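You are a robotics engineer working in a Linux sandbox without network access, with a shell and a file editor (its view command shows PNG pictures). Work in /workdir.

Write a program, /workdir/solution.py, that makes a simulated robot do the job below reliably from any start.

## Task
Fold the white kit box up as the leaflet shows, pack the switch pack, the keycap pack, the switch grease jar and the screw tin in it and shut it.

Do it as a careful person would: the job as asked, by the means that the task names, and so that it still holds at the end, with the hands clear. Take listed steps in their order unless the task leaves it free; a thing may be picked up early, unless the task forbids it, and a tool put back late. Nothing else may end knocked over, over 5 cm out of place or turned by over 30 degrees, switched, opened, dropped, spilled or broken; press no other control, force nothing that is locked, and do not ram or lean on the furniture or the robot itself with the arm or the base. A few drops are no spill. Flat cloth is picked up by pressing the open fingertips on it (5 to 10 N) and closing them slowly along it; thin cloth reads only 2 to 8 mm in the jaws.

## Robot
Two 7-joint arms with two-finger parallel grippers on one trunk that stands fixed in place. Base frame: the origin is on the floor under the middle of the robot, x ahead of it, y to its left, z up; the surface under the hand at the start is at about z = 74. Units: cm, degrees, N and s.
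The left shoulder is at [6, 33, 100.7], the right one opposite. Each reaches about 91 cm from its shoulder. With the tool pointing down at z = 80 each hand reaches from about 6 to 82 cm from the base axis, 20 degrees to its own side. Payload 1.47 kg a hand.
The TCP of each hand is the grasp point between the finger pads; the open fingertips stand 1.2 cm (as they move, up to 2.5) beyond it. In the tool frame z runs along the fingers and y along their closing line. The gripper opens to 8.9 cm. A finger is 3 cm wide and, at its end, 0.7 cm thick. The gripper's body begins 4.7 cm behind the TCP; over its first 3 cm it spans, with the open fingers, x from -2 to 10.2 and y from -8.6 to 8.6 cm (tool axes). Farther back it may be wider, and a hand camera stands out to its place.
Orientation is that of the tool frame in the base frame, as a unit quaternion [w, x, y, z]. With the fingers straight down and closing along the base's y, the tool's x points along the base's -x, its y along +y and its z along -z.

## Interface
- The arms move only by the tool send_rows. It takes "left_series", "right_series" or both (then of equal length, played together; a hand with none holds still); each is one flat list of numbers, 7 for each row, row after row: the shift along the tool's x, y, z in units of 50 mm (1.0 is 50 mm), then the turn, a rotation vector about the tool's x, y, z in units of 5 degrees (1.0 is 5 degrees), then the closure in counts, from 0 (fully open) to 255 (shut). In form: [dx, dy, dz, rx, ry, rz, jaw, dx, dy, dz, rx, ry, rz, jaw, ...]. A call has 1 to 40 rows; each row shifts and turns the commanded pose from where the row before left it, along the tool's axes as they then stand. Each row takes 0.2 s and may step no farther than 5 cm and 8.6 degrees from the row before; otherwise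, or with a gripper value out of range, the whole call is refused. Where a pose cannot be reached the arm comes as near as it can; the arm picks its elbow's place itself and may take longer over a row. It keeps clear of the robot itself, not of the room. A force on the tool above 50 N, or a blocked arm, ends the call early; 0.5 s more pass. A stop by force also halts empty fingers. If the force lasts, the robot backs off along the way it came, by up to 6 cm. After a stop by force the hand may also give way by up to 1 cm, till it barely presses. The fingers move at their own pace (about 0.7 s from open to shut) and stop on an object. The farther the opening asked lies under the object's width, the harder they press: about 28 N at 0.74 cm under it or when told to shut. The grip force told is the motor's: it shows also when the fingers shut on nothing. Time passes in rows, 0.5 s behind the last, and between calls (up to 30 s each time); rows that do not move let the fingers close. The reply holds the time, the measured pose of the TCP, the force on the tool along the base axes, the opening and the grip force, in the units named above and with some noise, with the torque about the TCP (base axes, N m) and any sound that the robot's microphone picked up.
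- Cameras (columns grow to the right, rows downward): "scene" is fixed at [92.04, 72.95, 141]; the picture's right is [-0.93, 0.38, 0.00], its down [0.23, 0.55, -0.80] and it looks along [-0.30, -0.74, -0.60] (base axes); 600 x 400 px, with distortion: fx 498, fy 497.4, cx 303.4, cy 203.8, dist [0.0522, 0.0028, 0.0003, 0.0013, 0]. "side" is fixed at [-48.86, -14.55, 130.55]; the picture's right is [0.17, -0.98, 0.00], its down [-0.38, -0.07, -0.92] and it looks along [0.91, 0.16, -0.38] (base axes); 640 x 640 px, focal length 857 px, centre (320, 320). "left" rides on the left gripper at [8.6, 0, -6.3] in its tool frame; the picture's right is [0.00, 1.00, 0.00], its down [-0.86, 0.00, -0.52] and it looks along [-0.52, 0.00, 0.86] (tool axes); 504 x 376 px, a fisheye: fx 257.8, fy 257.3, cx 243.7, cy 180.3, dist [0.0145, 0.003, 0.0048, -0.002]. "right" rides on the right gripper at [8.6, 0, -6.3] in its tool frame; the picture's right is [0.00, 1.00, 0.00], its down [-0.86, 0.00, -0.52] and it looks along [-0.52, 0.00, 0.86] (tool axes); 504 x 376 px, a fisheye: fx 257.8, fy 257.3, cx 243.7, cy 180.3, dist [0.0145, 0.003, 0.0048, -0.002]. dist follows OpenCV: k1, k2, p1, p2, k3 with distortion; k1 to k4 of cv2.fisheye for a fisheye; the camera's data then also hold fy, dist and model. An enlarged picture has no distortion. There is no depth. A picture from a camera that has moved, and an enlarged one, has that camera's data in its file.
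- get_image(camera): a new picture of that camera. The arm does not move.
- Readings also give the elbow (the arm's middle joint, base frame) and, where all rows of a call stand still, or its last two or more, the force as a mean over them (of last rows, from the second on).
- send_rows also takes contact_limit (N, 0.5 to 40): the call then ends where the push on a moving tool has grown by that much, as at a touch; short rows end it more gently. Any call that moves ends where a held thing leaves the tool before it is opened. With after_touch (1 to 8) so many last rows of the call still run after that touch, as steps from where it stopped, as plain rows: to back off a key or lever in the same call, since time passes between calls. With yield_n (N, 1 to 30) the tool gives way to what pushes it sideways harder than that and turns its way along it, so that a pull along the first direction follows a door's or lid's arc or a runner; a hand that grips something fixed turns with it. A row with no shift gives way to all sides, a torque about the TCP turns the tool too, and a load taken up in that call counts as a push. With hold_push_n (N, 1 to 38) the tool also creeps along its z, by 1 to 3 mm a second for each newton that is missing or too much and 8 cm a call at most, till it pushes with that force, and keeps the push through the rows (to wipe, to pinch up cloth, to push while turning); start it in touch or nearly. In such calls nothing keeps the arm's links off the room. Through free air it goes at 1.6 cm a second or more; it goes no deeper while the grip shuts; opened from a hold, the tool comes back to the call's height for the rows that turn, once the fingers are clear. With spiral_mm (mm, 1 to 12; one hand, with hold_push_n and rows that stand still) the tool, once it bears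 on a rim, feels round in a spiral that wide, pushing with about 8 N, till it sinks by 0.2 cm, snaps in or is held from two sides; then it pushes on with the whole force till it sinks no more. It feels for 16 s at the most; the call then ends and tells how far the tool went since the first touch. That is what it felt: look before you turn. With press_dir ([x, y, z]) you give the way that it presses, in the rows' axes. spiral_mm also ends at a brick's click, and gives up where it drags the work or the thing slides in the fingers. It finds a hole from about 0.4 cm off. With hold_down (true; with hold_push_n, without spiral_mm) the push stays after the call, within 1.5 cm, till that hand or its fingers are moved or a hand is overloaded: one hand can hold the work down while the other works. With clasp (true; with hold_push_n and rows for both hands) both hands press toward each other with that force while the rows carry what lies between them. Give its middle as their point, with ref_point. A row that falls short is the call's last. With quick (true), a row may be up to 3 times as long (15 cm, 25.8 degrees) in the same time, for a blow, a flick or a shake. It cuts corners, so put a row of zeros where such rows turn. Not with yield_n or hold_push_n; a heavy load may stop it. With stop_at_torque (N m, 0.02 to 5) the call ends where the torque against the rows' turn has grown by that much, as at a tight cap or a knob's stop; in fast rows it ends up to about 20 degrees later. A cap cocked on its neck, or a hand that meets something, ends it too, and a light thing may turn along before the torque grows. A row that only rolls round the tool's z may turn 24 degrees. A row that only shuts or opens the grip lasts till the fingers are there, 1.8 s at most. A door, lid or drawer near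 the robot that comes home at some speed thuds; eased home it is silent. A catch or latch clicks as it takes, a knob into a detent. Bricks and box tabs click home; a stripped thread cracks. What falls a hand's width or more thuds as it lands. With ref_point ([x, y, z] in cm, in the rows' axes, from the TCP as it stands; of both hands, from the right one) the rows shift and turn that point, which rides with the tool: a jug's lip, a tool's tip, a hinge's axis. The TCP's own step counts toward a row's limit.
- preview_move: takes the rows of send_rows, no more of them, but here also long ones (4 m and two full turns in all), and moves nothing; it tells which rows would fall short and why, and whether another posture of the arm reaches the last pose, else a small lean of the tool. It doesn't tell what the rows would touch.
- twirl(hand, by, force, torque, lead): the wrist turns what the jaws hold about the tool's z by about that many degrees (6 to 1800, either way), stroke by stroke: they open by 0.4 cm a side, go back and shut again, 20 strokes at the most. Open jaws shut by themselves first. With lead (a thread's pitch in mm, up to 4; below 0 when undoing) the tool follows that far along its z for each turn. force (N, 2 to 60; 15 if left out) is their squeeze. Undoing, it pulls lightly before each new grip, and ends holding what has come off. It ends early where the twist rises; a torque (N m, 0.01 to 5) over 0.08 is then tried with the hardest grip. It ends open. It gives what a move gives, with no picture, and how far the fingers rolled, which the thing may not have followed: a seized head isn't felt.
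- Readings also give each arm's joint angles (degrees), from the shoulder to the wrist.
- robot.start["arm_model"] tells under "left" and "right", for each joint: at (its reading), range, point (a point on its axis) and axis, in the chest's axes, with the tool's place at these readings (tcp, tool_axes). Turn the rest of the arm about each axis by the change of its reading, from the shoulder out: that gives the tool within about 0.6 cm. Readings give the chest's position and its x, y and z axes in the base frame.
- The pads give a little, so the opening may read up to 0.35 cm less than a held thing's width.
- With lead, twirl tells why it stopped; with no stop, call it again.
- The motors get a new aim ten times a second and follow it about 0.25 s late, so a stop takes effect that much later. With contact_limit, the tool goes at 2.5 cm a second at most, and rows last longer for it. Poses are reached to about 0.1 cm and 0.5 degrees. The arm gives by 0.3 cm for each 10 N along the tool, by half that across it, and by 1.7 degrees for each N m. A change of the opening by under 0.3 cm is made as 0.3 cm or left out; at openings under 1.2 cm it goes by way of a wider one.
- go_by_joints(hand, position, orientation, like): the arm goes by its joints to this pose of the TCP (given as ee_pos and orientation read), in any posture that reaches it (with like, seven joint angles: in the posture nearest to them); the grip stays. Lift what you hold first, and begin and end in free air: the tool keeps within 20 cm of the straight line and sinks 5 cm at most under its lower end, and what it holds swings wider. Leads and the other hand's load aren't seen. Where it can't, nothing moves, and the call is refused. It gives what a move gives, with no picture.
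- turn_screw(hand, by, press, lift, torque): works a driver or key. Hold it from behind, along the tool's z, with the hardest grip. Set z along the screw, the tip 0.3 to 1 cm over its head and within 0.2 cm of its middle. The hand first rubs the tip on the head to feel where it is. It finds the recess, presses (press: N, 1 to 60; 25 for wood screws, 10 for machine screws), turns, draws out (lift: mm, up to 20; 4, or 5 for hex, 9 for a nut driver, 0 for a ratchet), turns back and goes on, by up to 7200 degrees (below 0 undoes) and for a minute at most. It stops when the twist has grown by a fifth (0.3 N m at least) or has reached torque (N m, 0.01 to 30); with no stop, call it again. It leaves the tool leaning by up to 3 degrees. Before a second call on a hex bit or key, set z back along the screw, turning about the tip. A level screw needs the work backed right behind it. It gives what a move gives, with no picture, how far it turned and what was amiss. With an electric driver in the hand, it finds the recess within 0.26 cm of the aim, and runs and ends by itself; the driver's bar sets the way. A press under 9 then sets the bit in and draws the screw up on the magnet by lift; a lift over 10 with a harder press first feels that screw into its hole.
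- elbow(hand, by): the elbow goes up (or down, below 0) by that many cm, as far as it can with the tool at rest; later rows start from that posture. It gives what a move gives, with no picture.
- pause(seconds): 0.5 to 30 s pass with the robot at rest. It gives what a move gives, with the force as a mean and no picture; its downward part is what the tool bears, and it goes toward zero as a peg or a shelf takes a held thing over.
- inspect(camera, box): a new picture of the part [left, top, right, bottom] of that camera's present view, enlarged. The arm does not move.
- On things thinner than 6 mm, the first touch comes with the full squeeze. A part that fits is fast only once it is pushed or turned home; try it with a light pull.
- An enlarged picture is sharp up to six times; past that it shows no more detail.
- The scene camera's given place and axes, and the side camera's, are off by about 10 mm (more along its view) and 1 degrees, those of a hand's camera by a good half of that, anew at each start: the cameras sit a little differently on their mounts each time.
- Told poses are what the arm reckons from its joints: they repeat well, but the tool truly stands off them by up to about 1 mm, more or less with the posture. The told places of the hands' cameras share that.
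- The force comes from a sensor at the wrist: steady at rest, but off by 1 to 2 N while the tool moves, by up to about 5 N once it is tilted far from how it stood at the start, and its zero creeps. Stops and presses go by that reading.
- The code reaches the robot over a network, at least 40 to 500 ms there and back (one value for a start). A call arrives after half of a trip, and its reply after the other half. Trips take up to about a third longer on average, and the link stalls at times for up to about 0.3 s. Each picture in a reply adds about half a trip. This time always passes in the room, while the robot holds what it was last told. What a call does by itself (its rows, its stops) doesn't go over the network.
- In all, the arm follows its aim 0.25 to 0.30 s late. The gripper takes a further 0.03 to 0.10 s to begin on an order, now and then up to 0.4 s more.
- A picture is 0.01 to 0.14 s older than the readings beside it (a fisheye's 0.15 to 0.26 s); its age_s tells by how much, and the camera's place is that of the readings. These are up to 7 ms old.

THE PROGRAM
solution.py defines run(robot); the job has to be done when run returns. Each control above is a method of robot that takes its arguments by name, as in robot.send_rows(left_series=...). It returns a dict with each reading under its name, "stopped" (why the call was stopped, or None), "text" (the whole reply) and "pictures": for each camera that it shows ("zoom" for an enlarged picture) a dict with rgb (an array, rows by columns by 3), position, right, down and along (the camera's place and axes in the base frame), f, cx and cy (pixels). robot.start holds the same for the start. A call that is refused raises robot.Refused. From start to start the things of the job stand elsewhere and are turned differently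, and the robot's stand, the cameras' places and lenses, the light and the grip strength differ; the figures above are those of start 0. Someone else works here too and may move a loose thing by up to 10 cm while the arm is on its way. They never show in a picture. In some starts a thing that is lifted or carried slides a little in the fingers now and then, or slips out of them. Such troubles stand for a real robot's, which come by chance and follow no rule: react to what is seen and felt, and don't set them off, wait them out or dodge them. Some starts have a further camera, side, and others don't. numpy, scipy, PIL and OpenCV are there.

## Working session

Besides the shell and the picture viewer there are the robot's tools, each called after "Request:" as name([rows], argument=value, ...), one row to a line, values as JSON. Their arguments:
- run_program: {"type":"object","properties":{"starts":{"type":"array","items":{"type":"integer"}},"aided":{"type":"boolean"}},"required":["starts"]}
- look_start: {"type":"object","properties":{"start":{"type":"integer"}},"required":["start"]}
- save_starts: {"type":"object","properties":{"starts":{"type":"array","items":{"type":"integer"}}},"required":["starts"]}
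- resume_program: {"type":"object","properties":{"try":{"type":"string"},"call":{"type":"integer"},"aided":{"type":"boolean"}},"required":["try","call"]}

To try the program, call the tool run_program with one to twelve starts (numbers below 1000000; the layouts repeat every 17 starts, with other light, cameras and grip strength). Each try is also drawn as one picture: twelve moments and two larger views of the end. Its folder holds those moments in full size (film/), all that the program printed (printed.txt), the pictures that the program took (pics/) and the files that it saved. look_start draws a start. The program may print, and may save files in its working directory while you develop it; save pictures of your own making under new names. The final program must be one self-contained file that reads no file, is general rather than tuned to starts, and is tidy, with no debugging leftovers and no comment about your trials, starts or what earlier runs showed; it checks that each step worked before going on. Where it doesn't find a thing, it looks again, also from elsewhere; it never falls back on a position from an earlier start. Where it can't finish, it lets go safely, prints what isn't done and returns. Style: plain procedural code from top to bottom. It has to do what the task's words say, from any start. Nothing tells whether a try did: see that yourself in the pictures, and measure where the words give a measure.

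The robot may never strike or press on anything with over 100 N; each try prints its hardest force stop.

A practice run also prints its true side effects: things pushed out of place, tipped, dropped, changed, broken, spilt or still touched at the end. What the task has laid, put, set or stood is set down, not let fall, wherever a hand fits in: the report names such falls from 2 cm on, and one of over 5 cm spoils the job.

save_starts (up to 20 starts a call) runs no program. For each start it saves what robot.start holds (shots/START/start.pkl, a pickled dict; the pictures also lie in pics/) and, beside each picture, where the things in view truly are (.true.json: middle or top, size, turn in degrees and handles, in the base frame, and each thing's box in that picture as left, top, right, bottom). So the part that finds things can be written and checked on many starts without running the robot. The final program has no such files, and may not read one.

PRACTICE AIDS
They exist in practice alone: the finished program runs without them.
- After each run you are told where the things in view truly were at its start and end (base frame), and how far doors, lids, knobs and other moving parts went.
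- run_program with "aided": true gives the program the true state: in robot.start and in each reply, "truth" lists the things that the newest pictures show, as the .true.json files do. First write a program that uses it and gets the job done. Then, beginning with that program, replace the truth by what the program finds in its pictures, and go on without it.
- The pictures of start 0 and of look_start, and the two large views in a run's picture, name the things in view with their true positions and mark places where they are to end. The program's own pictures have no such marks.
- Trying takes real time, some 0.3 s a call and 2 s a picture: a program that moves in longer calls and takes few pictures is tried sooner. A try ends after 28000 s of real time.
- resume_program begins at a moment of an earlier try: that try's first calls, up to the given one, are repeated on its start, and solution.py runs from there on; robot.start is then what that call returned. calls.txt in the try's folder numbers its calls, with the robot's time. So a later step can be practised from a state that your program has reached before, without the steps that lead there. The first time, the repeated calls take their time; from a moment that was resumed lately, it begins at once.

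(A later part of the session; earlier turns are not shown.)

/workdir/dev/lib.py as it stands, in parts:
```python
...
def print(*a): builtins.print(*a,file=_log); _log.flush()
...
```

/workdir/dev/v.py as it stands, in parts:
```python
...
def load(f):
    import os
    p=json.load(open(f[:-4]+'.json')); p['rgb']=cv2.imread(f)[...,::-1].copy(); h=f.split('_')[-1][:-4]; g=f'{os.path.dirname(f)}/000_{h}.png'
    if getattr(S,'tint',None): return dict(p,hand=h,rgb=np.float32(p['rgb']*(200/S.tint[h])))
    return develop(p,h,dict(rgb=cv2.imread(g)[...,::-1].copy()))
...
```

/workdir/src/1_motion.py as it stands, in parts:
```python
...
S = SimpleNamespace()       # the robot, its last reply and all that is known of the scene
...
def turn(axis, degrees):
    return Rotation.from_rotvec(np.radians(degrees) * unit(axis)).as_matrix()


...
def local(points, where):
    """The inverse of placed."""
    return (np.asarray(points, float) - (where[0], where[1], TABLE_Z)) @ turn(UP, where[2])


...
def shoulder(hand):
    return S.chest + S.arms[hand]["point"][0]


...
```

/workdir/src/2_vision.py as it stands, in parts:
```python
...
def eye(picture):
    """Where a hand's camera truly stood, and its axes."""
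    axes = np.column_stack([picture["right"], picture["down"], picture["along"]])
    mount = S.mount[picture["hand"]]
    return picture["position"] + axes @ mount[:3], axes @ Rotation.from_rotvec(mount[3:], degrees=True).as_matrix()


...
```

Request:
run_program(starts=[1], aided=true)

```text
start 1: the program ran to its end; ended at 120 s after 77 calls; force stops 0; side effects: none; picture: runs/058_start1/film.png
truly, at the start (base frame, cm): white kit box middle [57.2, -13.8, 74.1], turned -135.0 degrees; switch pack middle [80.0, 8.3, 74.9], turned -21.0 degrees; white kit box inside top [57.3, -13.9, 74.3], turned -135.0 degrees; keycap pack middle [66.4, 7.5, 74.8], turned 141.0 degrees; switch grease jar middle [86.8, 14.8, 75.0], turned -174.0 degrees; screw tin middle [75.9, -1.9, 74.8], turned -38.0 degrees; white kit box right front ear middle [42.1, -16.5, 74.1], turned to -0.0 degrees (shut 90.0, open 0.0); white kit box right side middle [48.3, -22.7, 74.1], turned to 0.0 degrees (shut 90.0, open 0.0); white kit box front wall middle [51.1, -7.7, 74.1], turned to -0.0 degrees (shut 90.0, open 0.0); white kit box wall top middle [49.2, -5.8, 74.1], turned to -0.0 degrees (shut 90.0, open 0.0); white kit box right back ear middle [54.3, -28.7, 74.1], turned to 0.0 degrees (shut 90.0, open 0.0); white kit box inner wall middle [47.3, -3.9, 74.1], turned to -0.0 degrees (shut 90.0, open 0.0); white kit box back wall middle [63.2, -19.9, 74.1], turned to -0.0 degrees (shut 90.0, open 0.0); white kit box right lid wing middle [61.0, -33.9, 74.1], turned to 0.0 degrees (shut 90.0, open 0.0); white kit box left front ear middle [59.9, 1.3, 74.1], turned to -0.0 degrees (shut 90.0, open 0.0); white kit box lid middle [68.9, -25.6, 74.1], turned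 to -0.0 degrees (shut 90.0, open 0.0)
truly, at the end (base frame, cm): white kit box middle [57.2, -13.8, 74.1], turned -135.0 degrees; switch pack middle [80.0, 8.3, 74.9], turned -21.0 degrees; white kit box inside top [57.3, -13.9, 74.3], turned -135.0 degrees; keycap pack middle [66.4, 7.5, 74.8], turned 141.0 degrees; switch grease jar middle [86.8, 14.8, 75.0], turned -174.0 degrees; screw tin middle [75.9, -1.9, 74.8], turned -38.0 degrees; white kit box right side middle [48.3, -22.7, 74.1], turned to 0.0 degrees (shut 90.0, open 0.0); white kit box front wall middle [51.1, -7.7, 74.1], turned to -0.0 degrees (shut 90.0, open 0.0); white kit box right front ear middle [42.1, -16.5, 74.1], turned to -0.0 degrees (shut 90.0, open 0.0); white kit box wall top middle [49.2, -5.8, 74.1], turned to -0.0 degrees (shut 90.0, open 0.0); white kit box back wall middle [63.2, -19.9, 74.1], turned to -0.0 degrees (shut 90.0, open 0.0); white kit box right back ear middle [54.3, -28.7, 74.1], turned to 0.0 degrees (shut 90.0, open 0.0); white kit box inner wall middle [47.3, -3.9, 74.1], turned to -0.0 degrees (shut 90.0, open 0.0); white kit box left front ear middle [59.9, 1.3, 74.1], turned to -0.0 degrees (shut 90.0, open 0.0); white kit box left side middle [66.1, -4.9, 74.1], turned to 0.0 degrees (shut 90.0, open 0.0); white kit box lid middle [68.9, -25.6, 74.1], turned to -0.0 degrees (shut 90.0, open 0.0)
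truly, parts that move: white kit box right front ear turns from 90 (shut) to 0 (open) degrees: -0 at the start, -0 to -0 on the way, -0 at the end; white kit box right side turns from 90 (shut) to 0 (open) degrees: 0 at the start, 0 to 0 on the way, 0 at the end; white kit box front wall turns from 90 (shut) to 0 (open) degrees: -0 at the start, -0 to -0 on the way, -0 at the end; white kit box wall top turns from 90 (shut) to 0 (open) degrees: -0 at the start, -0 to -0 on the way, -0 at the end; white kit box right back ear turns from 90 (shut) to 0 (open) degrees: 0 at the start, 0 to 0 on the way, 0 at the end; white kit box inner wall turns from 90 (shut) to 0 (open) degrees: -0 at the start, -0 to -0 on the way, -0 at the end; white kit box back wall turns from 90 (shut) to 0 (open) degrees: -0 at the start, -0 to -0 on the way, -0 at the end; white kit box right lid wing turns from 90 (shut) to 0 (open) degrees: 0 at the start, 0 to 0 on the way, 0 at the end
```

```bash
cd /workdir; cat runs/058_start1/log.txt | tr -d ',' | cut -c1-150
```

```text
=== STEP 0 probe call 0 t 0.0
    RL ([39 -17 -30 131 -9 65 -37] [-2 -5 29]) 
    RL ([17 -9 -23 130 -4 58 73] [1 -2 30]) 
    RL ([13 -6 -22 129 -3 57 100] [2 -2 30]) 
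mode 0
    LL ([65 -20 -38 123 -13 74 -108] [0 7 29]) 
    LL ([60 -11 -34 120 -6 70 -73] [2 3 30]) 
    LL ([58 -3 -30 116 -2 67 -36] [4 -1 29]) 
    LL ([56 5 -29 110 2 66 2] [6 -4 29]) 
    LL ([62 13 -35 104 8 66 38] [8 -8 28]) 
    LL ([64 22 -37 96 14 67 75] [9 -12 26]) 
    LL ([66 32 -42 88 22 69 111] [11 -16 23]) 
    ear ([85 22 -36 104 9 59 107] [4 -15 25]) 
    ear ([92 25 -32 103 6 59 105] [2 -16 25]) 
    strip ([86 -5 -41 147 -10 20 99] [4 -1 29]) 
    strip ([77 12 -27 147 29 6 69] [5 -10 28]) 
    roll ([86 11 -38 139 21 16 76] [4 -10 28]) 
    roll ([86 12 -40 135 18 20 78] [4 -10 28]) 
    roll ([81 22 -37 120 22 35 76] [5 -14 26]) 
    roll ([75 32 -34 104 23 51 76] [8 -18 22]) 
    roll ([68 45 -31 83 23 67 78] [12 -21 18]) 
    up ([76 27 -36 101 18 58 79] [7 -16 24]) 
mode 1
    LL ([70 32 -45 90 24 68 105] [10 -16 23]) 
    LL ([68 33 -46 88 24 70 109] [11 -16 23]) 
>> 25 ['left hand out of reach approached as far as the arm can: row 1']
elbow 20 ([48 26 -18 88 9 66 119] [13 -12 24]) 1.3
    ear ([62 19 -10 104 -2 58 115] [7 -12 26]) 
    ear ([68 21 -5 103 -6 58 113] [6 -14 25]) 
    strip ([57 -4 -12 147 -3 20 94] [3 -2 30]) 
    strip ([55 10 -8 148 7 5 86] [6 -8 28]) 
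    roll ([56 9 -10 140 4 15 89] [6 -7 28]) 
    roll ([56 9 -10 135 3 19 89] [6 -8 28]) 
    roll ([57 18 -12 121 7 33 86] [8 -11 26]) 
    roll ([56 28 -12 105 8 48 86] [11 -15 23]) 
    roll ([53 40 -11 84 8 64 86] [15 -18 19]) 
    up ([56 23 -12 102 6 56 87] [10 -13 25]) 
mode 2
    LL ([52 26 -20 91 10 65 113] [12 -12 24]) 
    LL ([51 27 -22 89 10 66 117] [13 -12 24]) 
reset ([34 25 -1 89 0 66 124] [14 -10 24]) 1.2
    ear ([47 19 8 103 -9 59 119] [10 -11 26]) 
    ear ([54 22 12 102 -14 60 118] [8 -13 25]) 
    strip ([40 -4 5 147 0 20 92] [2 -2 30]) 
    strip ([41 10 3 148 -8 5 98] [7 -7 28]) 
    roll ([40 9 6 140 -4 15 95] [7 -6 28]) 
    roll ([39 9 6 135 -4 19 94] [7 -7 28]) 
    roll ([40 18 6 121 -3 33 94] [10 -9 26]) 
    roll ([40 28 6 104 -4 48 94] [14 -12 23]) 
    roll ([41 40 5 84 -4 64 93] [17 -15 19]) 
    up ([40 22 6 102 -2 56 93] [12 -11 25]) 
    LL ([36 26 -4 88 2 66 123] [14 -10 24]) 
mode 0
    RL ([13 -6 -22 129 -3 57 100] [2 -2 30]) 
    side ([20 -23 -5 154 -3 49 152] [-6 -3 29]) 
    side ([20 -8 -5 160 -2 29 151] [1 0 30]) 
    side ([22 -10 -1 143 -1 48 156] [0 0 30]) 
    RL ([12 -8 -17 132 -3 55 108] [1 -1 30]) 
    RL ([10 -6 -19 129 -2 57 100] [2 -1 30]) 
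    hold ([19 12 -16 116 18 66 62] [11 2 27]) 
    hold ([16 27 -8 104 29 72 38] [17 4 24]) 
mode 1
    RL ([18 6 -19 122 11 62 75] [8 1 29]) 
    RL ([14 -6 -23 129 -3 57 100] [2 -2 30]) 
>> 60 ['right hand out of reach approached as far as the arm can: row 1']
elbow 20 ([14 -6 -23 129 -3 57 100] [2 -2 30]) 0.9
    side ([20 -23 -5 154 -3 49 152] [-6 -3 29]) 
    side ([20 -8 -5 159 -1 29 150] [1 0 30]) 
    side ([22 -10 -1 142 0 48 155] [0 0 30]) 
    RL ([12 -8 -17 132 -3 56 108] [1 -1 30]) 
    RL ([10 -6 -19 129 -2 57 100] [2 -1 30]) 
    hold ([18 12 -16 116 18 65 62] [11 2 27]) 
    hold ([16 26 -7 104 28 72 39] [17 4 24]) 
mode 2
    RL ([18 6 -19 121 12 63 75] [8 1 29]) 
    RL ([13 -6 -22 129 -2 57 100] [2 -1 30]) 
reset ([-9 -6 -1 129 0 57 98] [2 0 30]) 1.3
    side ([0 -24 16 154 8 49 143] [-7 2 29]) 
    side ([-2 -9 19 160 6 29 146] [1 2 30]) 
    side ([-1 -11 21 143 5 48 151] [-1 2 30]) 
    RL ([-10 -8 4 132 0 55 106] [1 0 30]) 
    RL ([-12 -6 2 129 0 57 98] [2 0 30]) 
    hold ([-5 12 9 117 12 64 67] [11 0 28]) 
    hold ([-4 27 16 104 18 68 46] [18 0 24]) 
END {'calls': 77 'pics': 0} t 120.2 real 128 
```

```bash
cd /workdir; grep -h "bear\|work_place" runs/055_start13/log.txt | cut -c1-150; grep work_place runs/057*/log.txt; python3 - <<'P'
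exec(open('dev/v.py').read())
def joints(hand,q):
    arm=S.arms[hand]; axes,shift,pts=np.eye(3),S.chest,[]
    for point,axis,at,angle in zip(arm['point'],arm['axis'],arm['at'],q):
        pts.append(axes@point+shift); axes=axes@turn(axis,angle-at); shift=pts[-1]-axes@point
    return local(np.array(pts+[axes@arm['tcp']+shift]),S.box)
import re
for r in ('055_start13','057_start13'):
    d=pickle.load(open(f'runs/{r}/state3.pkl','rb')); vars(S).update(d)
    q=eval([l for l in open(f'runs/{r}/log.txt') if 'bear right' in l][1].split(' q ')[1])
    print(r,q); print(joints('right',q).round()[[0,3,4,6,7]].tolist(), local(shoulder('left'),S.box))
P
```

```text
} work_place  -> [  40.65  -15.22 -122.  ] call 12 t 18.3 
  bear left tip [-4.6  -0.02  0.74] F [ 1.63  0.   22.8 ] q [83.4, 35.3, -31.3, 114.9, 46.0, 23.6, 118.4]
  bear right tip [4.42 0.06 0.65] F [-3.19  1.22 23.1 ] q [13.5, 0.4, 8.8, 157.8, 45.1, 17.7, 101.2]
  bear left tip [-4.43  0.08  0.71] F [ 1.79  2.84 22.6 ] q [98.3, 51.3, -60.0, 109.0, 74.9, 54.8, 57.8]
  bear right tip [0.03 4.11 1.  ] F [-1.21 -0.5  29.  ] q [8.4, 24.4, 3.4, 120.1, 21.7, 59.1, 27.8]
  bear right tip [0.05 4.02 1.  ] F [-2.95 -1.69 29.1 ] q [6.7, 24.6, 5.0, 120.0, 21.2, 59.2, 28.1]
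runs/057_start1/log.txt:} work_place  -> [  48.54  -12.46 -134.27] call 14 t 21.3 
runs/057_start13/log.txt:} work_place  -> [  39.8   -15.51 -123.19] call 13 t 19.0 
runs/057_start4/log.txt:} work_place  -> [  34.85   -7.44 -130.63] call 13 t 22.5 
runs/057_start6/log.txt:} work_place  -> [  37.71  -11.4  -138.31] call 14 t 28.6 
055_start13 [8.4, 24.4, 3.4, 120.1, 21.7, 59.1, 27.8]
[[33.0, -20.0, 27.0], [22.0, -7.0, 51.0], [4.0, 11.0, 28.0], [0.0, 13.0, 16.0], [0.0, 5.0, 3.0]] [-23.38 -54.45  26.68]
057_start13 [54.8, 33.4, -47.2, 119.6, 46.0, 71.5, 10.9]
[[33.0, -19.0, 27.0], [14.0, -14.0, 49.0], [2.0, 11.0, 28.0], [0.0, 13.0, 16.0], [0.0, 5.0, 3.0]] [-22.7  -54.48  26.68]
```

```bash
cd /workdir; ls; ls src dev runs | head -150; wc -l src/*.py; cat src/1_motion.py
```

```text
dev
pics
runs
shots
solution.py
src
start0
dev:
build.sh
cams.json
ed.py
fitc.py
geom.py
k.py
lay.py
lg.sh
lib.py
m.png
mk.sh
mont.py
o2.py
o3.py
o4.py
ortho.py
resume.sh
scenes0.png
scenes1.png
summ.py
tab.py
tables.json
trace.py
v.py

runs:
002_start0
003_start0
004_start0
005_start0
006_start0
007_start0
008_start0
009_start0
010_start0
011_start0
012_start0
013_start0
014_start0
015_start7
016_start7
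017_start7
018_start7
019_start7
020_start7
021_start7
022_start7
023_start7
024_start7
025_start7
026_start7
027_start7
028_start7
029_start7
030_start7
031_start7
032_start7
033_start7
034_start7
035_start7
036_start7
037_start7
038_start7
039_start7
040_start7
041_start7
042_start7
043_start7
044_start1
044_start11
044_start13
044_start14
044_start15
044_start2
044_start6
044_start8
045_start7
046_start7
047_start7
048_start7
049_start15
049_start8
051_start7
052_start1
052_start13
052_start4
052_start7
053_start1
054_start4
054_start7
055_start1
055_start13
055_start4
055_start6
056_start6
057_start1
057_start13
057_start4
057_start6
058_start1

src:
1_motion.py
2_vision.py
3_track.py
4_fold.py
6_shut.py
  297 src/1_motion.py
  185 src/2_vision.py
  144 src/3_track.py
  292 src/4_fold.py
   48 src/6_shut.py
  966 total
"""Fold the white kit box, pack the four things in it and shut it.

Places are given in the box's frame, in cm: the origin lies on the table under the middle of the
base, U points to the box's right, V back toward the lid and UP up.
"""
from types import SimpleNamespace

import cv2
import numpy as np
from scipy.ndimage import gaussian_filter1d
from scipy.optimize import least_squares
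from scipy.spatial import cKDTree
from scipy.spatial.transform import Rotation

U, V, UP = np.eye(3)
TABLE_Z = 74.0
CARD = 0.3                  # thickness of the card
WALL = 5.05                 # height of the folded walls
OPEN = 8.89                 # widest opening of the jaws
TIP = 2.43                  # the shut fingertips stand this far beyond the TCP
FINGER = 1.5                # half the width of a finger

S = SimpleNamespace()       # the robot, its last reply and all that is known of the scene


class Stuck(Exception):
    """A step could not be done."""


# ---------------------------------------------------------------------------------- geometry

def sin(degrees):
    return np.sin(np.radians(degrees))


def cos(degrees):
    return np.cos(np.radians(degrees))


def unit(vector):
    return np.asarray(vector, float) / np.linalg.norm(vector)


def turn(axis, degrees):
    return Rotation.from_rotvec(np.radians(degrees) * unit(axis)).as_matrix()


def span(first, last, step):
    """Values from first to last, both included, at most step apart."""
    return np.linspace(first, last, int(np.ceil(abs(last - first) / step)) + 1)


def placed(points, where):
    """Points of a thing that stands on the table at where = (x, y, yaw), in the base frame."""
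    return np.asarray(points, float) @ turn(UP, where[2]).T + (where[0], where[1], TABLE_Z)


def local(points, where):
    """The inverse of placed."""
    return (np.asarray(points, float) - (where[0], where[1], TABLE_Z)) @ turn(UP, where[2])


def leaning(toward, degrees):
    """The way the fingers point when the hand leans over toward a side."""
    return -unit(toward) * sin(degrees) - UP * cos(degrees)


def spoke(out, degrees):
    """The direction of a panel that pointed out when flat, once it is folded up by degrees."""
    return out * cos(degrees) + UP * sin(degrees)


def swung(points, hinge, out, degrees):
    """Where points of such a panel get to."""
    return hinge + (points - hinge) @ turn(np.cross(out, UP), degrees).T


def apart(first, second):
    """How far two places (x, y, yaw) of the box differ, in cm at its far parts."""
    return np.linalg.norm(placed([20 * V, -15 * V], first) - placed([20 * V, -15 * V], second), axis=1).max()


def pose(point, along, camera, at=(0, 0, TIP), where=None):
    """The TCP's pose that puts the tool's point at on a point of the box, or of a thing at where."""
    where = S.box if where is None else where
    z = unit(along)
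    x = unit(camera - z * (z @ camera))
    axes = turn(UP, where[2]) @ np.column_stack([x, np.cross(z, x), z])
    return placed(point, where) - axes @ at, axes


def tip_length(width):
    """How far the fingertips stand beyond the TCP at an opening."""
    return np.sqrt(5.5 ** 2 - (3.55 - (OPEN - width) / 2) ** 2) - 3.0


# ---------------------------------------------------------------------------------- the arms

def measured(hand):
    w, x, y, z = S.reply[hand + "_orientation"]
    return np.array(S.reply[hand + "_ee_pos"], float), Rotation.from_quat([x, y, z, w]).as_matrix()


def tip(hand, at=(0, 0, TIP)):
    position, axes = measured(hand)
    return local(position + axes @ at, S.box)


def force(hand):
    return np.array(S.reply[hand + "_ft_force"]) @ turn(UP, S.box[2])


def opening(hand):
    return S.reply[hand + "_grip_width"]


def shoulder(hand):
    return S.chest + S.arms[hand]["point"][0]


def forward(hand, joints):
    """The TCP's position and axes at these joint angles, and the Jacobian there."""
    arm = S.arms[hand]
    axes, shift, points, spins = np.eye(3), S.chest, [], []
    for point, axis, at, angle in zip(arm["point"], arm["axis"], arm["at"], joints):
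        points.append(axes @ point + shift)
        spins.append(axes @ axis)
        axes = axes @ turn(axis, angle - at)
        shift = points[-1] - axes @ point
    position = axes @ arm["tcp"] + shift
    jacobian = np.hstack([np.cross(spins, position - np.array(points)), spins]).T
    return position, axes @ np.transpose(arm["tool_axes"]), jacobian


def give(hand):
    """The matrix of how far the tool gives under a force, in cm per N along the base axes."""
    jacobian = forward(hand, S.reply[hand + "_joint angles"])[2][:3]
    return jacobian @ jacobian.T / 80000 + 0.0175 * np.eye(3)


def loaded(hand, goal, load):
    """The pose to command so that the tool stays at goal while load pushes on it."""
    return (goal[0] - S.give[hand] @ turn(UP, S.box[2]) @ load, *goal[1:])


def reaches(hand, goal):
    """Whether the wrist can get to where this pose needs it, with the arm still a little bent."""
    along = goal[1][:, 2]
    arm = goal[0] - 24.7 * along - shoulder(hand)
    return np.hypot(np.linalg.norm(np.cross(arm, along)) - 7.6, arm @ along) < 63


def in_reach(hand, point, along, camera, where=None):
    """The fingers' direction along, tipped toward the shoulder by as little as reaching a point needs."""
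    toward = local(shoulder(hand), S.box if where is None else where) - point
    for degrees in range(0, 46, 3):
        tipped = turn(np.cross(UP, toward), degrees) @ along
        if reaches(hand, pose(point, tipped, camera, where=where)):
            return tipped
    raise Stuck(f"a place is out of the {hand} hand's reach")


def move(hand, poses, step=4.0, degrees=8.0, holding=False, **options):
    """Goes through poses (position, axes[, opening]); returns why it was stopped, or ''."""
    position, axes = S.aim[hand]
    width, rows = S.width[hand], []
    for goal in poses:
        width = goal[2] if len(goal) > 2 else width
        spin = Rotation.from_matrix(axes.T @ goal[1]).as_rotvec()
        count = max(np.linalg.norm(goal[0] - position) / step, np.degrees(np.linalg.norm(spin)) / degrees)
        for part in np.linspace(0, 1, max(1, int(np.ceil(count - 1e-6))) + 1)[1:]:
            rows.append((position + (goal[0] - position) * part,
                         axes @ Rotation.from_rotvec(spin * part).as_matrix(), width))
        position, axes = goal[:2]
    for first in range(0, len(rows), 40):
        series, track = [], [S.aim[hand][0]]
        for position, axes, width in rows[first:first + 40]:
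            before, frame = S.aim[hand]
            spin = Rotation.from_matrix(frame.T @ axes).as_rotvec(degrees=True)
            closure = np.clip(round(255 * (1 - width / OPEN)), 0, 255)
            series += [*((position - before) @ frame / 5), *(spin / 5), closure]
            S.aim[hand], S.width[hand] = (position, axes), width
            track.append(position)
        S.reply = S.robot.send_rows(**{hand + "_series": [float(n) for n in series]}, **options)
        S.clicks += sum(line.count("click") for line in S.reply["text"].splitlines() if line.startswith("heard"))
        why = S.reply["stopped"] or ("out of reach" if "out of reach" in S.reply["text"] else "")
        if why:
            S.aim[hand] = measured(hand)
            if "passed its limit" in why or "blocked" in why:
                raise Stuck(f"the {hand} hand ran into something")
            if "left the tool" in why and not holding:
                done = first + int(why.split("row ")[1].split()[0]) - 1
                return move(hand, rows[done:], step, degrees, **options)
            return why
    return ""


def shift(hand, by, **options):
    position, axes = S.aim[hand]
    return move(hand, [(position + turn(UP, S.box[2]) @ by, axes)], **options)


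def jaws(hand, width):
    if width != S.width[hand]:
        move(hand, [(*S.aim[hand], width)])


def route(hand, start, goal):
    """Poses from start to goal, rolling the way round that keeps the last joint in its range."""
    swing = Rotation.align_vectors([goal[1][:, 2]], [start[1][:, 2]])[0]
    roll = Rotation.from_matrix((swing.as_matrix() @ start[1]).T @ goal[1]).as_rotvec(degrees=True)[2]
    ways = []
    for angle in (roll, roll - np.copysign(360, roll)):
        count = max(abs(angle) / 7.5, np.linalg.norm(goal[0] - start[0]) / 4, swing.magnitude() / 0.1)
        poses = [(start[0] + (goal[0] - start[0]) * part,
                  Rotation.from_rotvec(swing.as_rotvec() * part).as_matrix() @ start[1] @ turn(UP, angle * part))
                 for part in np.linspace(0, 1, int(count * 1.15) + 2)[1:]]
        joints = np.array(S.reply[hand + "_joint angles"], float)
        for position, axes in poses + poses[-1:]:
            now, frame, jacobian = forward(hand, joints)
            jacobian[3:] *= 20
            error = np.r_[position - now, 20 * Rotation.from_matrix(axes @ frame.T).as_rotvec()]
            joints += np.degrees(jacobian.T @ np.linalg.solve(jacobian @ jacobian.T + 4 * np.eye(6), error))
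        ways.append((abs(joints[6]), poses))
        if abs(joints[6]) < 160:
            break
    return min(ways, key=lambda way: way[0])[1]


def unfold_arm(hand, goal):
    """Goes by the joints to a pose high in free air, in the plain posture with the elbow up."""
    ahead, camera = (np.degrees(np.arctan2(y, x)) for x, y, _ in (goal[0] - shoulder(hand), goal[1][:, 0]))
    side = 1 if hand == "left" else -1
    like = [-side * ahead, 10, 0, 120, 0, 50, side * ((camera - ahead + 180) % 360 - 180)]
    quaternion = np.roll(Rotation.from_matrix(goal[1]).as_quat(), 1)
    try:
        S.reply = S.robot.go_by_joints(hand=hand, position=goal[0].tolist(), orientation=quaternion.tolist(),
                                       like=[float(angle) for angle in like])
    except S.robot.Refused:
        pass
    S.aim[hand] = measured(hand)


def travel(hand, goal, height=12, **options):
    """Rises to a height over the table, goes across and comes down on a pose in free air."""
    for again in (False, True):
        start, above = [(np.r_[position[:2], max(position[2], TABLE_Z + height)], axes)
                        for position, axes in (S.aim[hand], goal[:2])]
        down = [(np.r_[goal[0][:2], z], goal[1]) for z in span(above[0][2], goal[0][2], 2.5)]
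        why = move(hand, [start, start] + route(hand, start, above) + down + [goal[:2]], 4.9, 8.5, **options)
        if "left the tool" in why:
            return why
        S.aim[hand] = measured(hand)
        miss = np.linalg.norm(S.aim[hand][0] - goal[0]) + 10 * np.linalg.norm(S.aim[hand][1] - goal[1])
        if not why or miss < 0.5:
            if miss > 0.15:
                move(hand, [goal[:2]])
            S.give[hand] = give(hand)
            return ""
        if again or why != "out of reach":
            raise Stuck(f"the {hand} hand could not get to its place ({why})")
        high = (np.r_[S.aim[hand][0][:2], TABLE_Z + 24], S.aim[hand][1])
        move(hand, [high])
        unfold_arm(hand, high)


def touch(hand, depth, limit=2.5, **options):
    """Lowers the hand till it touches something, slowly where that is due at depth; tells whether it did."""
    position, axes = S.aim[hand]
    steps = [*span(0, max(0, depth - 0.7), 0.45)[1:], *span(max(0, depth - 0.55), depth + 0.8, 0.16)]
    return bool(move(hand, [(position - UP * step, axes) for step in steps], contact_limit=limit, **options))


def bear_down(hand, newtons):
    """Presses straight down and keeps pressing while the other hand works."""
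    way = -unit(give(hand) @ UP)
    move(hand, [S.aim[hand]] * 5, hold_push_n=float(newtons * -way[2]), hold_down=True,
         press_dir=[float(n) for n in way @ S.aim[hand][1]])
    S.give[hand] = give(hand)
    S.aim[hand] = loaded(hand, measured(hand), UP * (force(hand) @ UP))


def lift_off(hand, height=2):
    """Takes the load off the tool the way it was put on, then raises it."""
    position, axes = measured(hand)
    move(hand, [(position, axes), (position + UP * height, axes)], step=1)
    S.aim[hand] = measured(hand)


def wake(robot):
    S.robot, S.reply = robot, robot.start
    S.arms, S.chest = robot.start["arm_model"], np.array(robot.start["chest position"], float)
    S.aim = {hand: measured(hand) for hand in ("left", "right")}
    S.give = {hand: give(hand) for hand in S.aim}
    S.width = {hand: OPEN for hand in S.aim}
    S.mount = {hand: np.zeros(6) for hand in S.aim}
    S.box, S.clicks = np.zeros(3), 0
```

```bash
cd /workdir; cat src/2_vision.py src/3_track.py
```

```text
# ---------------------------------------------------------------------------------- seeing

BROWN = 0.1


def tint(picture):
    """A camera's colour cast: the colour of the brightest parts of its picture, which are white card."""
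    rgb = cv2.blur(picture["rgb"], (5, 5)).reshape(-1, 3)
    return np.median(rgb[rgb.min(axis=1) >= np.percentile(rgb.min(axis=1), 93)], axis=0)


def photograph(hand):
    move(hand, [S.aim[hand]])
    picture = S.robot.get_image(camera=hand)["pictures"][hand]
    return dict(picture, hand=hand, rgb=np.float32(picture["rgb"] * (200 / S.tint[hand])))


def eye(picture):
    """Where a hand's camera truly stood, and its axes."""
    axes = np.column_stack([picture["right"], picture["down"], picture["along"]])
    mount = S.mount[picture["hand"]]
    return picture["position"] + axes @ mount[:3], axes @ Rotation.from_rotvec(mount[3:], degrees=True).as_matrix()


def colours(picture, points):
    """What a picture shows at an array of points in the base frame; black outside it."""
    position, axes = eye(picture)
    x, y, z = np.moveaxis((points - position) @ axes, -1, 0)
    off_axis = np.hypot(x, y) + 1e-9
    angle = np.minimum(np.arctan2(off_axis, z), 1.4)
    scale = angle * np.polyval([*picture["dist"][::-1], 1], angle ** 2) / off_axis
    columns, rows = picture["cx"] + picture["f"] * x * scale, picture["cy"] + picture["fy"] * y * scale
    return cv2.remap(picture["rgb"], columns.astype("f4"), rows.astype("f4"), cv2.INTER_LINEAR)


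def green(rgb):
    """Which of these colours are the table's."""
    return rgb[..., 1] > 1.15 * rgb[..., 0] + 4


def grid(middle, radius, cell):
    """A square of points on the table; rows go along y and columns along x."""
    x, y = np.meshgrid(*2 * [np.arange(-radius, radius + cell / 2, cell)])
    return np.dstack([middle[0] + x, middle[1] + y, np.full(x.shape, TABLE_Z)])


def border(corners, height, sides=(1, -1)):
    """Points (u, v, height, outward normal) along an edge of the box's right half, or its mirror image."""
    rows = []
    for first, last in zip(np.array(corners), np.array(corners[1:])):
        du, dv = last - first
        for part in span(0, 1, 0.7 / np.hypot(du, dv))[1:-1]:
            rows.append([*(first + (last - first) * part), height, *unit([dv, -du, 0])])
    return np.vstack([np.array(rows) * (side, 1, 1, side, 1, 1) for side in sides])


def blank_outline():
    """The edges of the flat blank, by the part that they belong to."""
    side = [(10.5, -11.87), (13.85, -11.87), (14.78, -9.8), (14.78, -6), (15, -6),
            (15, 5.9), (14.78, 5.9), (14.78, 9.4), (13.75, 11.36), (12.5, 11.36)]
    wing = [(11.43, 12.35), (12.45, 13.55), (13.72, 15.85), (13.72, 20), (10, 21.47)]
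    return {"front": border([(9.6, -16.3), (9.9, -11.9)], CARD),
            "right side": border(side, CARD, [1]), "left side": border(side, CARD, [-1]),
            "right wing": border(wing, CARD, [1]), "left wing": border(wing, CARD, [-1]),
            "flap": border([(9.2, 22.3), (8.1, 26.2), (0, 26.2)], CARD)}


def search_box(picture, radius, yaws):
    """The place near the last known one where the box's outline best parts table from card."""
    outline = np.vstack(list(S.outline.values()))
    cells = grid(S.box, radius + 30, 0.5)
    clear = {height: green(colours(picture, cells)) | green(colours(picture, cells + UP * height))
             for height in set(outline[:, 2])}
    found = []
    for yaw in yaws:
        score = 0
        for height in clear:
            edge, kernel = outline[outline[:, 2] == height], np.zeros((121, 121), "f4")
            for way in (1, -1):
                spots = np.rint((edge[:, :3] + 0.8 * way * edge[:, 3:]) @ turn(UP, yaw).T * 2).astype(int) + 60
                np.add.at(kernel, (spots[:, 1], spots[:, 0]), way)
            score = score + cv2.matchTemplate(clear[height].astype("f4"), kernel, cv2.TM_CCORR)
        _, best, _, (column, row) = cv2.minMaxLoc(cv2.GaussianBlur(score, (3, 3), 0))
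        found.append((best, *cells[row + 60, column + 60, :2], yaw))
    return np.array(max(found)[1:])


def sightings(picture, reach):
    """Rays (camera axes) to where card meets table within reach of the outline, with its points and normals."""
    outline = np.vstack(list(S.outline.values()))
    points, normals = outline[:, :3], outline[:, 3:]
    position, axes = eye(picture)
    points[np.sum((local(position, S.box) - points) * normals, axis=1) > 0, 2] = 0
    offsets = np.arange(-reach - 0.48, reach + 0.5, 0.04)
    lines = placed(points[:, None] + offsets[:, None] * normals[:, None], S.box)
    rgb, index = colours(picture, lines), np.arange(len(points))
    slope = gaussian_filter1d(rgb[..., 1] - rgb[..., 0], 3, axis=1, order=1)
    step = np.argmax(slope[:, 12:-12], axis=1) + 12
    inside, outside = rgb[index, step - 11], rgb[index, step + 11]
    good = green(outside) & ~green(inside) & (inside[:, 0] > outside[:, 0])
    return ((lines[index, step] - position) @ axes)[good], points[good], normals[good]


def misses(picture, rays, points, normals):
    """How far the sightings lie outside the outline."""
    position, axes = eye(picture)
    rays = rays @ axes.T
    hits = position + rays * ((TABLE_Z + points[:, 2] - position[2]) / rays[:, 2])[:, None]
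    return np.sum((local(hits, S.box) - points) * normals, axis=1)


def fit_box(pictures, hand=None):
    """Fits the box's place, and the mount of that hand's camera, to pictures.

    Returns for each picture how many sightings bear the fit out, across the box and along it.
    """
    def errors(values):
        S.box = values[:3]
        if hand:
            S.mount[hand] = values[3:]
        return np.concatenate([(values[:3] - before) * 0.05, values[3:] * 0.05]
                              + [misses(picture, *sights) for picture, sights in zip(pictures, seen)])

    before = S.box
    for reach in (1.6, 1.6, 0.9, 0.5, 0.4) if hand else (0.9, 0.5, 0.4):
        seen = [sightings(picture, reach) for picture in pictures]
        guess = np.r_[S.box, S.mount[hand] if hand else []]
        errors(least_squares(errors, guess, loss="cauchy", f_scale=reach / 4).x)
    return np.array([np.sum(sights[2][abs(misses(picture, *sights)) < 0.15, :2] ** 2, axis=0)
                     for picture, sights in zip(pictures, seen)])


def fold_angle(picture, edge_at, angles):
    """The angle at which a panel's brown cut edge, with the points edge_at(angle), shows; 0 if at none."""
    rgb = colours(picture, placed([edge_at(angle) for angle in angles], S.box))
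    brown = cv2.dilate((rgb[..., 0] - rgb[..., 2]) / (rgb.mean(axis=2) + 20), np.ones((3, 1)))
    brown = gaussian_filter1d(np.median(brown, axis=1), 1.5)
    return angles[brown.argmax()] if brown.max() > BROWN else 0


def survey_table(pictures):
    """Finds the table's frame (from its front right corner), its depth and the spots that things take up."""
    cells = grid(S.box, 60, 0.5)
    spots = local(cells, S.box)
    blank = np.zeros(cells.shape[:2], "u1")
    corners = (placed(np.vstack(list(S.outline.values()))[:, :3], S.box) - cells[0, 0])[:, :2] * 2
    cv2.fillConvexPoly(blank, cv2.convexHull(np.rint(corners).astype("i4")), 1)
    blank = cv2.dilate(blank, np.ones((5, 5)))
    bare = np.any([green(colours(picture, cells)) for picture in pictures], axis=0)
    bare = cv2.morphologyEx(np.uint8(bare & (np.linalg.norm(spots, axis=2) < 60)), cv2.MORPH_OPEN, np.ones((3, 3)))
    patches = cv2.connectedComponents(bare | blank)[1]
    top = (bare > 0) & (patches == patches[120, 120])
    yaw = S.box[2] + (cv2.minAreaRect(spots[top][:, :2].astype("f4"))[2] + 45) % 90 - 45
    u, v, _ = local(cells[top], (0, 0, yaw)).T
    S.table = np.r_[placed((u.max(), v.min(), 0), (0, 0, yaw))[:2], yaw]
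    S.depth = v.max() - v.min()
    taken = cv2.morphologyEx(1 - (bare | blank), cv2.MORPH_OPEN, np.ones((4, 4))) > 0
    taken = local(cells[taken], S.table)
    S.taken = taken[(taken[:, 0] < -2) & (taken[:, 1] > 1.5) & (taken[:, 1] < S.depth - 2), :2]


def work_place():
    """Where the blank is best folded: its front strip over the table's edge, clear of things, in reach."""
    crowd = cKDTree(S.taken)
    swept = np.vstack([*(edge[::4, :3] for edge in blank_outline().values()),
                       [(-18, 0, 0), (-17, 18, 0), (-25, 18, 0), (-25, 21, 0), (-19, 24, 0)]])
    borne = np.array([(16.5, 15, 0), (16.5, 20, 0), (-17, -2, 0), (0, 38.2, 0), (-10, -8, 0), (6, -7, 0)])
    u, v = (values.ravel() for values in np.meshgrid(np.arange(-32, -12, 0.5), np.arange(4, 16, 0.5)))
    middles = np.column_stack([u, v, 0 * u])[:, None]
    found = []
    for yaw in range(-46, 47, 2):
        axes = turn(UP, yaw).T
        spots = middles + borne @ axes
        off = np.maximum(0, np.max([spots[..., 0], -spots[..., 1], spots[..., 1] - S.depth], axis=0))
        strip = np.maximum(0, (middles + np.array([-2, -13, 0]) @ axes)[:, 0, 1])
        gaps = crowd.query((middles + swept @ axes)[..., :2], distance_upper_bound=2)[0]
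        cost = 30 * (off.sum(axis=1) + strip) + 10 * np.maximum(0, 2 - gaps).sum(axis=1)
        for hand, best, wrist in (("left", (-6, -55, 0), (-2, -26, 0)), ("right", (42, -12, 0), (17, 5, 0))):
            ways = (middles + np.array([best, wrist]) @ axes - local(shoulder(hand), S.table))[..., :2]
            misfit, room = np.linalg.norm(ways, axis=2).T
            cost += misfit + 4 * np.maximum(0, 24 - room)
        found.append((cost.min(), *placed(middles[cost.argmin(), 0], S.table)[:2], S.table[2] + yaw))
    return np.array(min(found)[1:])


# ---------------------------------------------------------------------------------- keeping track of the box

def other(hand):
    return "left" if hand == "right" else "right"


def hover(hand, point, camera, where=None):
    """Brings a hand over a point, upright as far as its reach allows."""
    goal = pose(point, in_reach(hand, point, -UP, np.array(camera), where), np.array(camera), where=where)
    if np.linalg.norm(goal[0] - S.aim[hand][0]) > 1:
        travel(hand, goal, point[2] + TIP)


def look(hand, point, camera, where=None):
    hover(hand, point, camera, where)
    return photograph(hand)


def discover_box():
    """Finds the flat blank with the right hand's camera, which is calibrated on it; returns the pictures."""
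    middle = np.r_[(S.aim["left"][0] + S.aim["right"][0])[:2] / 2, 0]
    position, axes = S.aim["right"]
    for offset in ((0, 0, 0), (12, 0, 0), (0, -15, 0), (12, 0, 8)):
        if any(offset):
            travel("right", (position + offset, axes))
        pictures = [photograph("right")]
        fits = []
        for quarter in range(0, 360, 90):
            S.box, S.mount["right"] = middle, np.zeros(6)
            S.box = search_box(pictures[0], 35, range(quarter - 180, quarter - 90, 3))
            fits.append((fit_box(pictures, "right").sum(), S.box, S.mount["right"]))
        support, S.box, S.mount["right"] = max(fits, key=lambda fit: fit[0])
        if support > 60:
            views = [look("right", *view) for view in (((-1, 4, 19), -U), ((0, 9, 19), V), ((7, 6, 17), U))]
            if fit_box(views, "right").min() > 8:
                return pictures + views
    raise Stuck("the box was not found")


def calibrate_left():
    """Finds how the left hand's camera sits on its mount; returns the pictures."""
    for _ in range(3):
        views = [look("left", *view) for view in (((-2, 14, 17), V), ((-7, 8, 17), -U), ((-2, 6, 17), -V))]
        before = S.box
        if fit_box(views + [photograph("right")], "left").min() > 8:
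            return views
        S.box, S.mount["left"] = before, np.zeros(6)
        find_box()
    raise Stuck("the left hand's pictures of the box do not agree")


def find_box():
    """Looks from the hands' lookouts where the box is now, and searches for it if it has been moved."""
    last = S.box
    for rise in (0, 6, 12):
        pictures = [look(hand, point + UP * rise, camera, last) for hand, (point, camera) in S.lookout.items()]
        for picture in [None] + pictures:
            S.box = last
            if picture:
                S.box = search_box(picture, 12 + rise, last[2] + np.arange(-30, 31, 3))
            support = fit_box(pictures)
            if min(*support.sum(axis=0), *support.sum(axis=1)) > 8:
                return
        S.box = last
    raise Stuck("the box was lost from sight")


def hold(hand, spot, along, camera, newtons, at=(0, 0, TIP)):
    """Pins the box down at a spot, and checks with the other hand's camera that it is still in place."""
    for _ in range(4):
        find_box()
        expected = S.box
        hover(other(hand), *S.lookout[other(hand)])
        jaws(hand, 0)
        travel(hand, pose((*spot[:2], 8), in_reach(hand, spot + 2 * UP, along, camera), camera, at))
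        if touch(hand, 7.7 - spot[2]) and tip(hand, at)[2] < spot[2] + 1.5:
            bear_down(hand, newtons)
            still = fit_box([photograph(other(hand))]).sum() > 8 and apart(S.box, expected) < 0.8
            S.box = expected
            if still:
                return
        lift_off(hand, 8)
    raise Stuck("the box could not be held down")


def let_go(hand):
    """Takes the working hand out of the way, then ends this hand's hold."""
    hover(other(hand), *S.lookout[other(hand)])
    lift_off(hand)


def withdraw(hand):
    """Lets go of what the jaws pinch and takes the hand up, out of the box."""
    if opening(hand) > 0.1:
        jaws(hand, min(OPEN, opening(hand) + 2))
    lift_off(hand, max(1, 12 - tip(hand)[2]))


def while_held(grip, *jobs):
    """Does jobs (function, hand, panel, ...) with the box held down; after a failure the hold is renewed."""
    held = False
    for job, hand, name, *settings in jobs:
        for tries in range(4):
            if not held:
                hold(other(hand), *grip)
            try:
                held = job(hand, name, tries, *settings)
            except Stuck as trouble:
                held = False
                print(f"At the {name}: {trouble}.")
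                withdraw(hand)
            if held:
                break
            let_go(other(hand))
        else:
            raise Stuck(f"the {name} did not stay as it was folded")
    let_go(other(hand))


def bring_box():
    """Slides the box by its right side to the work place, unless it is there."""
    def grip(out, up, where):
        return pose(SIDE + out * U + up * UP, -UP, V, where=where)

    for _ in range(4):
        find_box()
        if apart(S.box, S.work) < 2:
            return
        jaws("right", 4)
        travel("right", grip(0.8, 7, S.box))
        if not move("right", [grip(0.8, 2.4, S.box)], step=0.5, contact_limit=4):
            jaws("right", 0)
            if 0.12 < opening("right") < 0.7:
                move("right", [grip(0, 2.4, S.work)] * 2, step=0.8, degrees=2, holding=True)
                position, axes = measured("right")
                yaw = np.degrees(np.arctan2(-axes[0, 0], axes[1, 0]))
                S.box = np.r_[(position - grip(0, 2.4, (0, 0, yaw))[0])[:2], yaw]
        jaws("right", 4.5)
        shift("right", 8 * UP, step=2)
        hover("right", *S.lookout["right"])
        jaws("right", 0)
    raise Stuck("the box could not be brought to the table's edge")
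```

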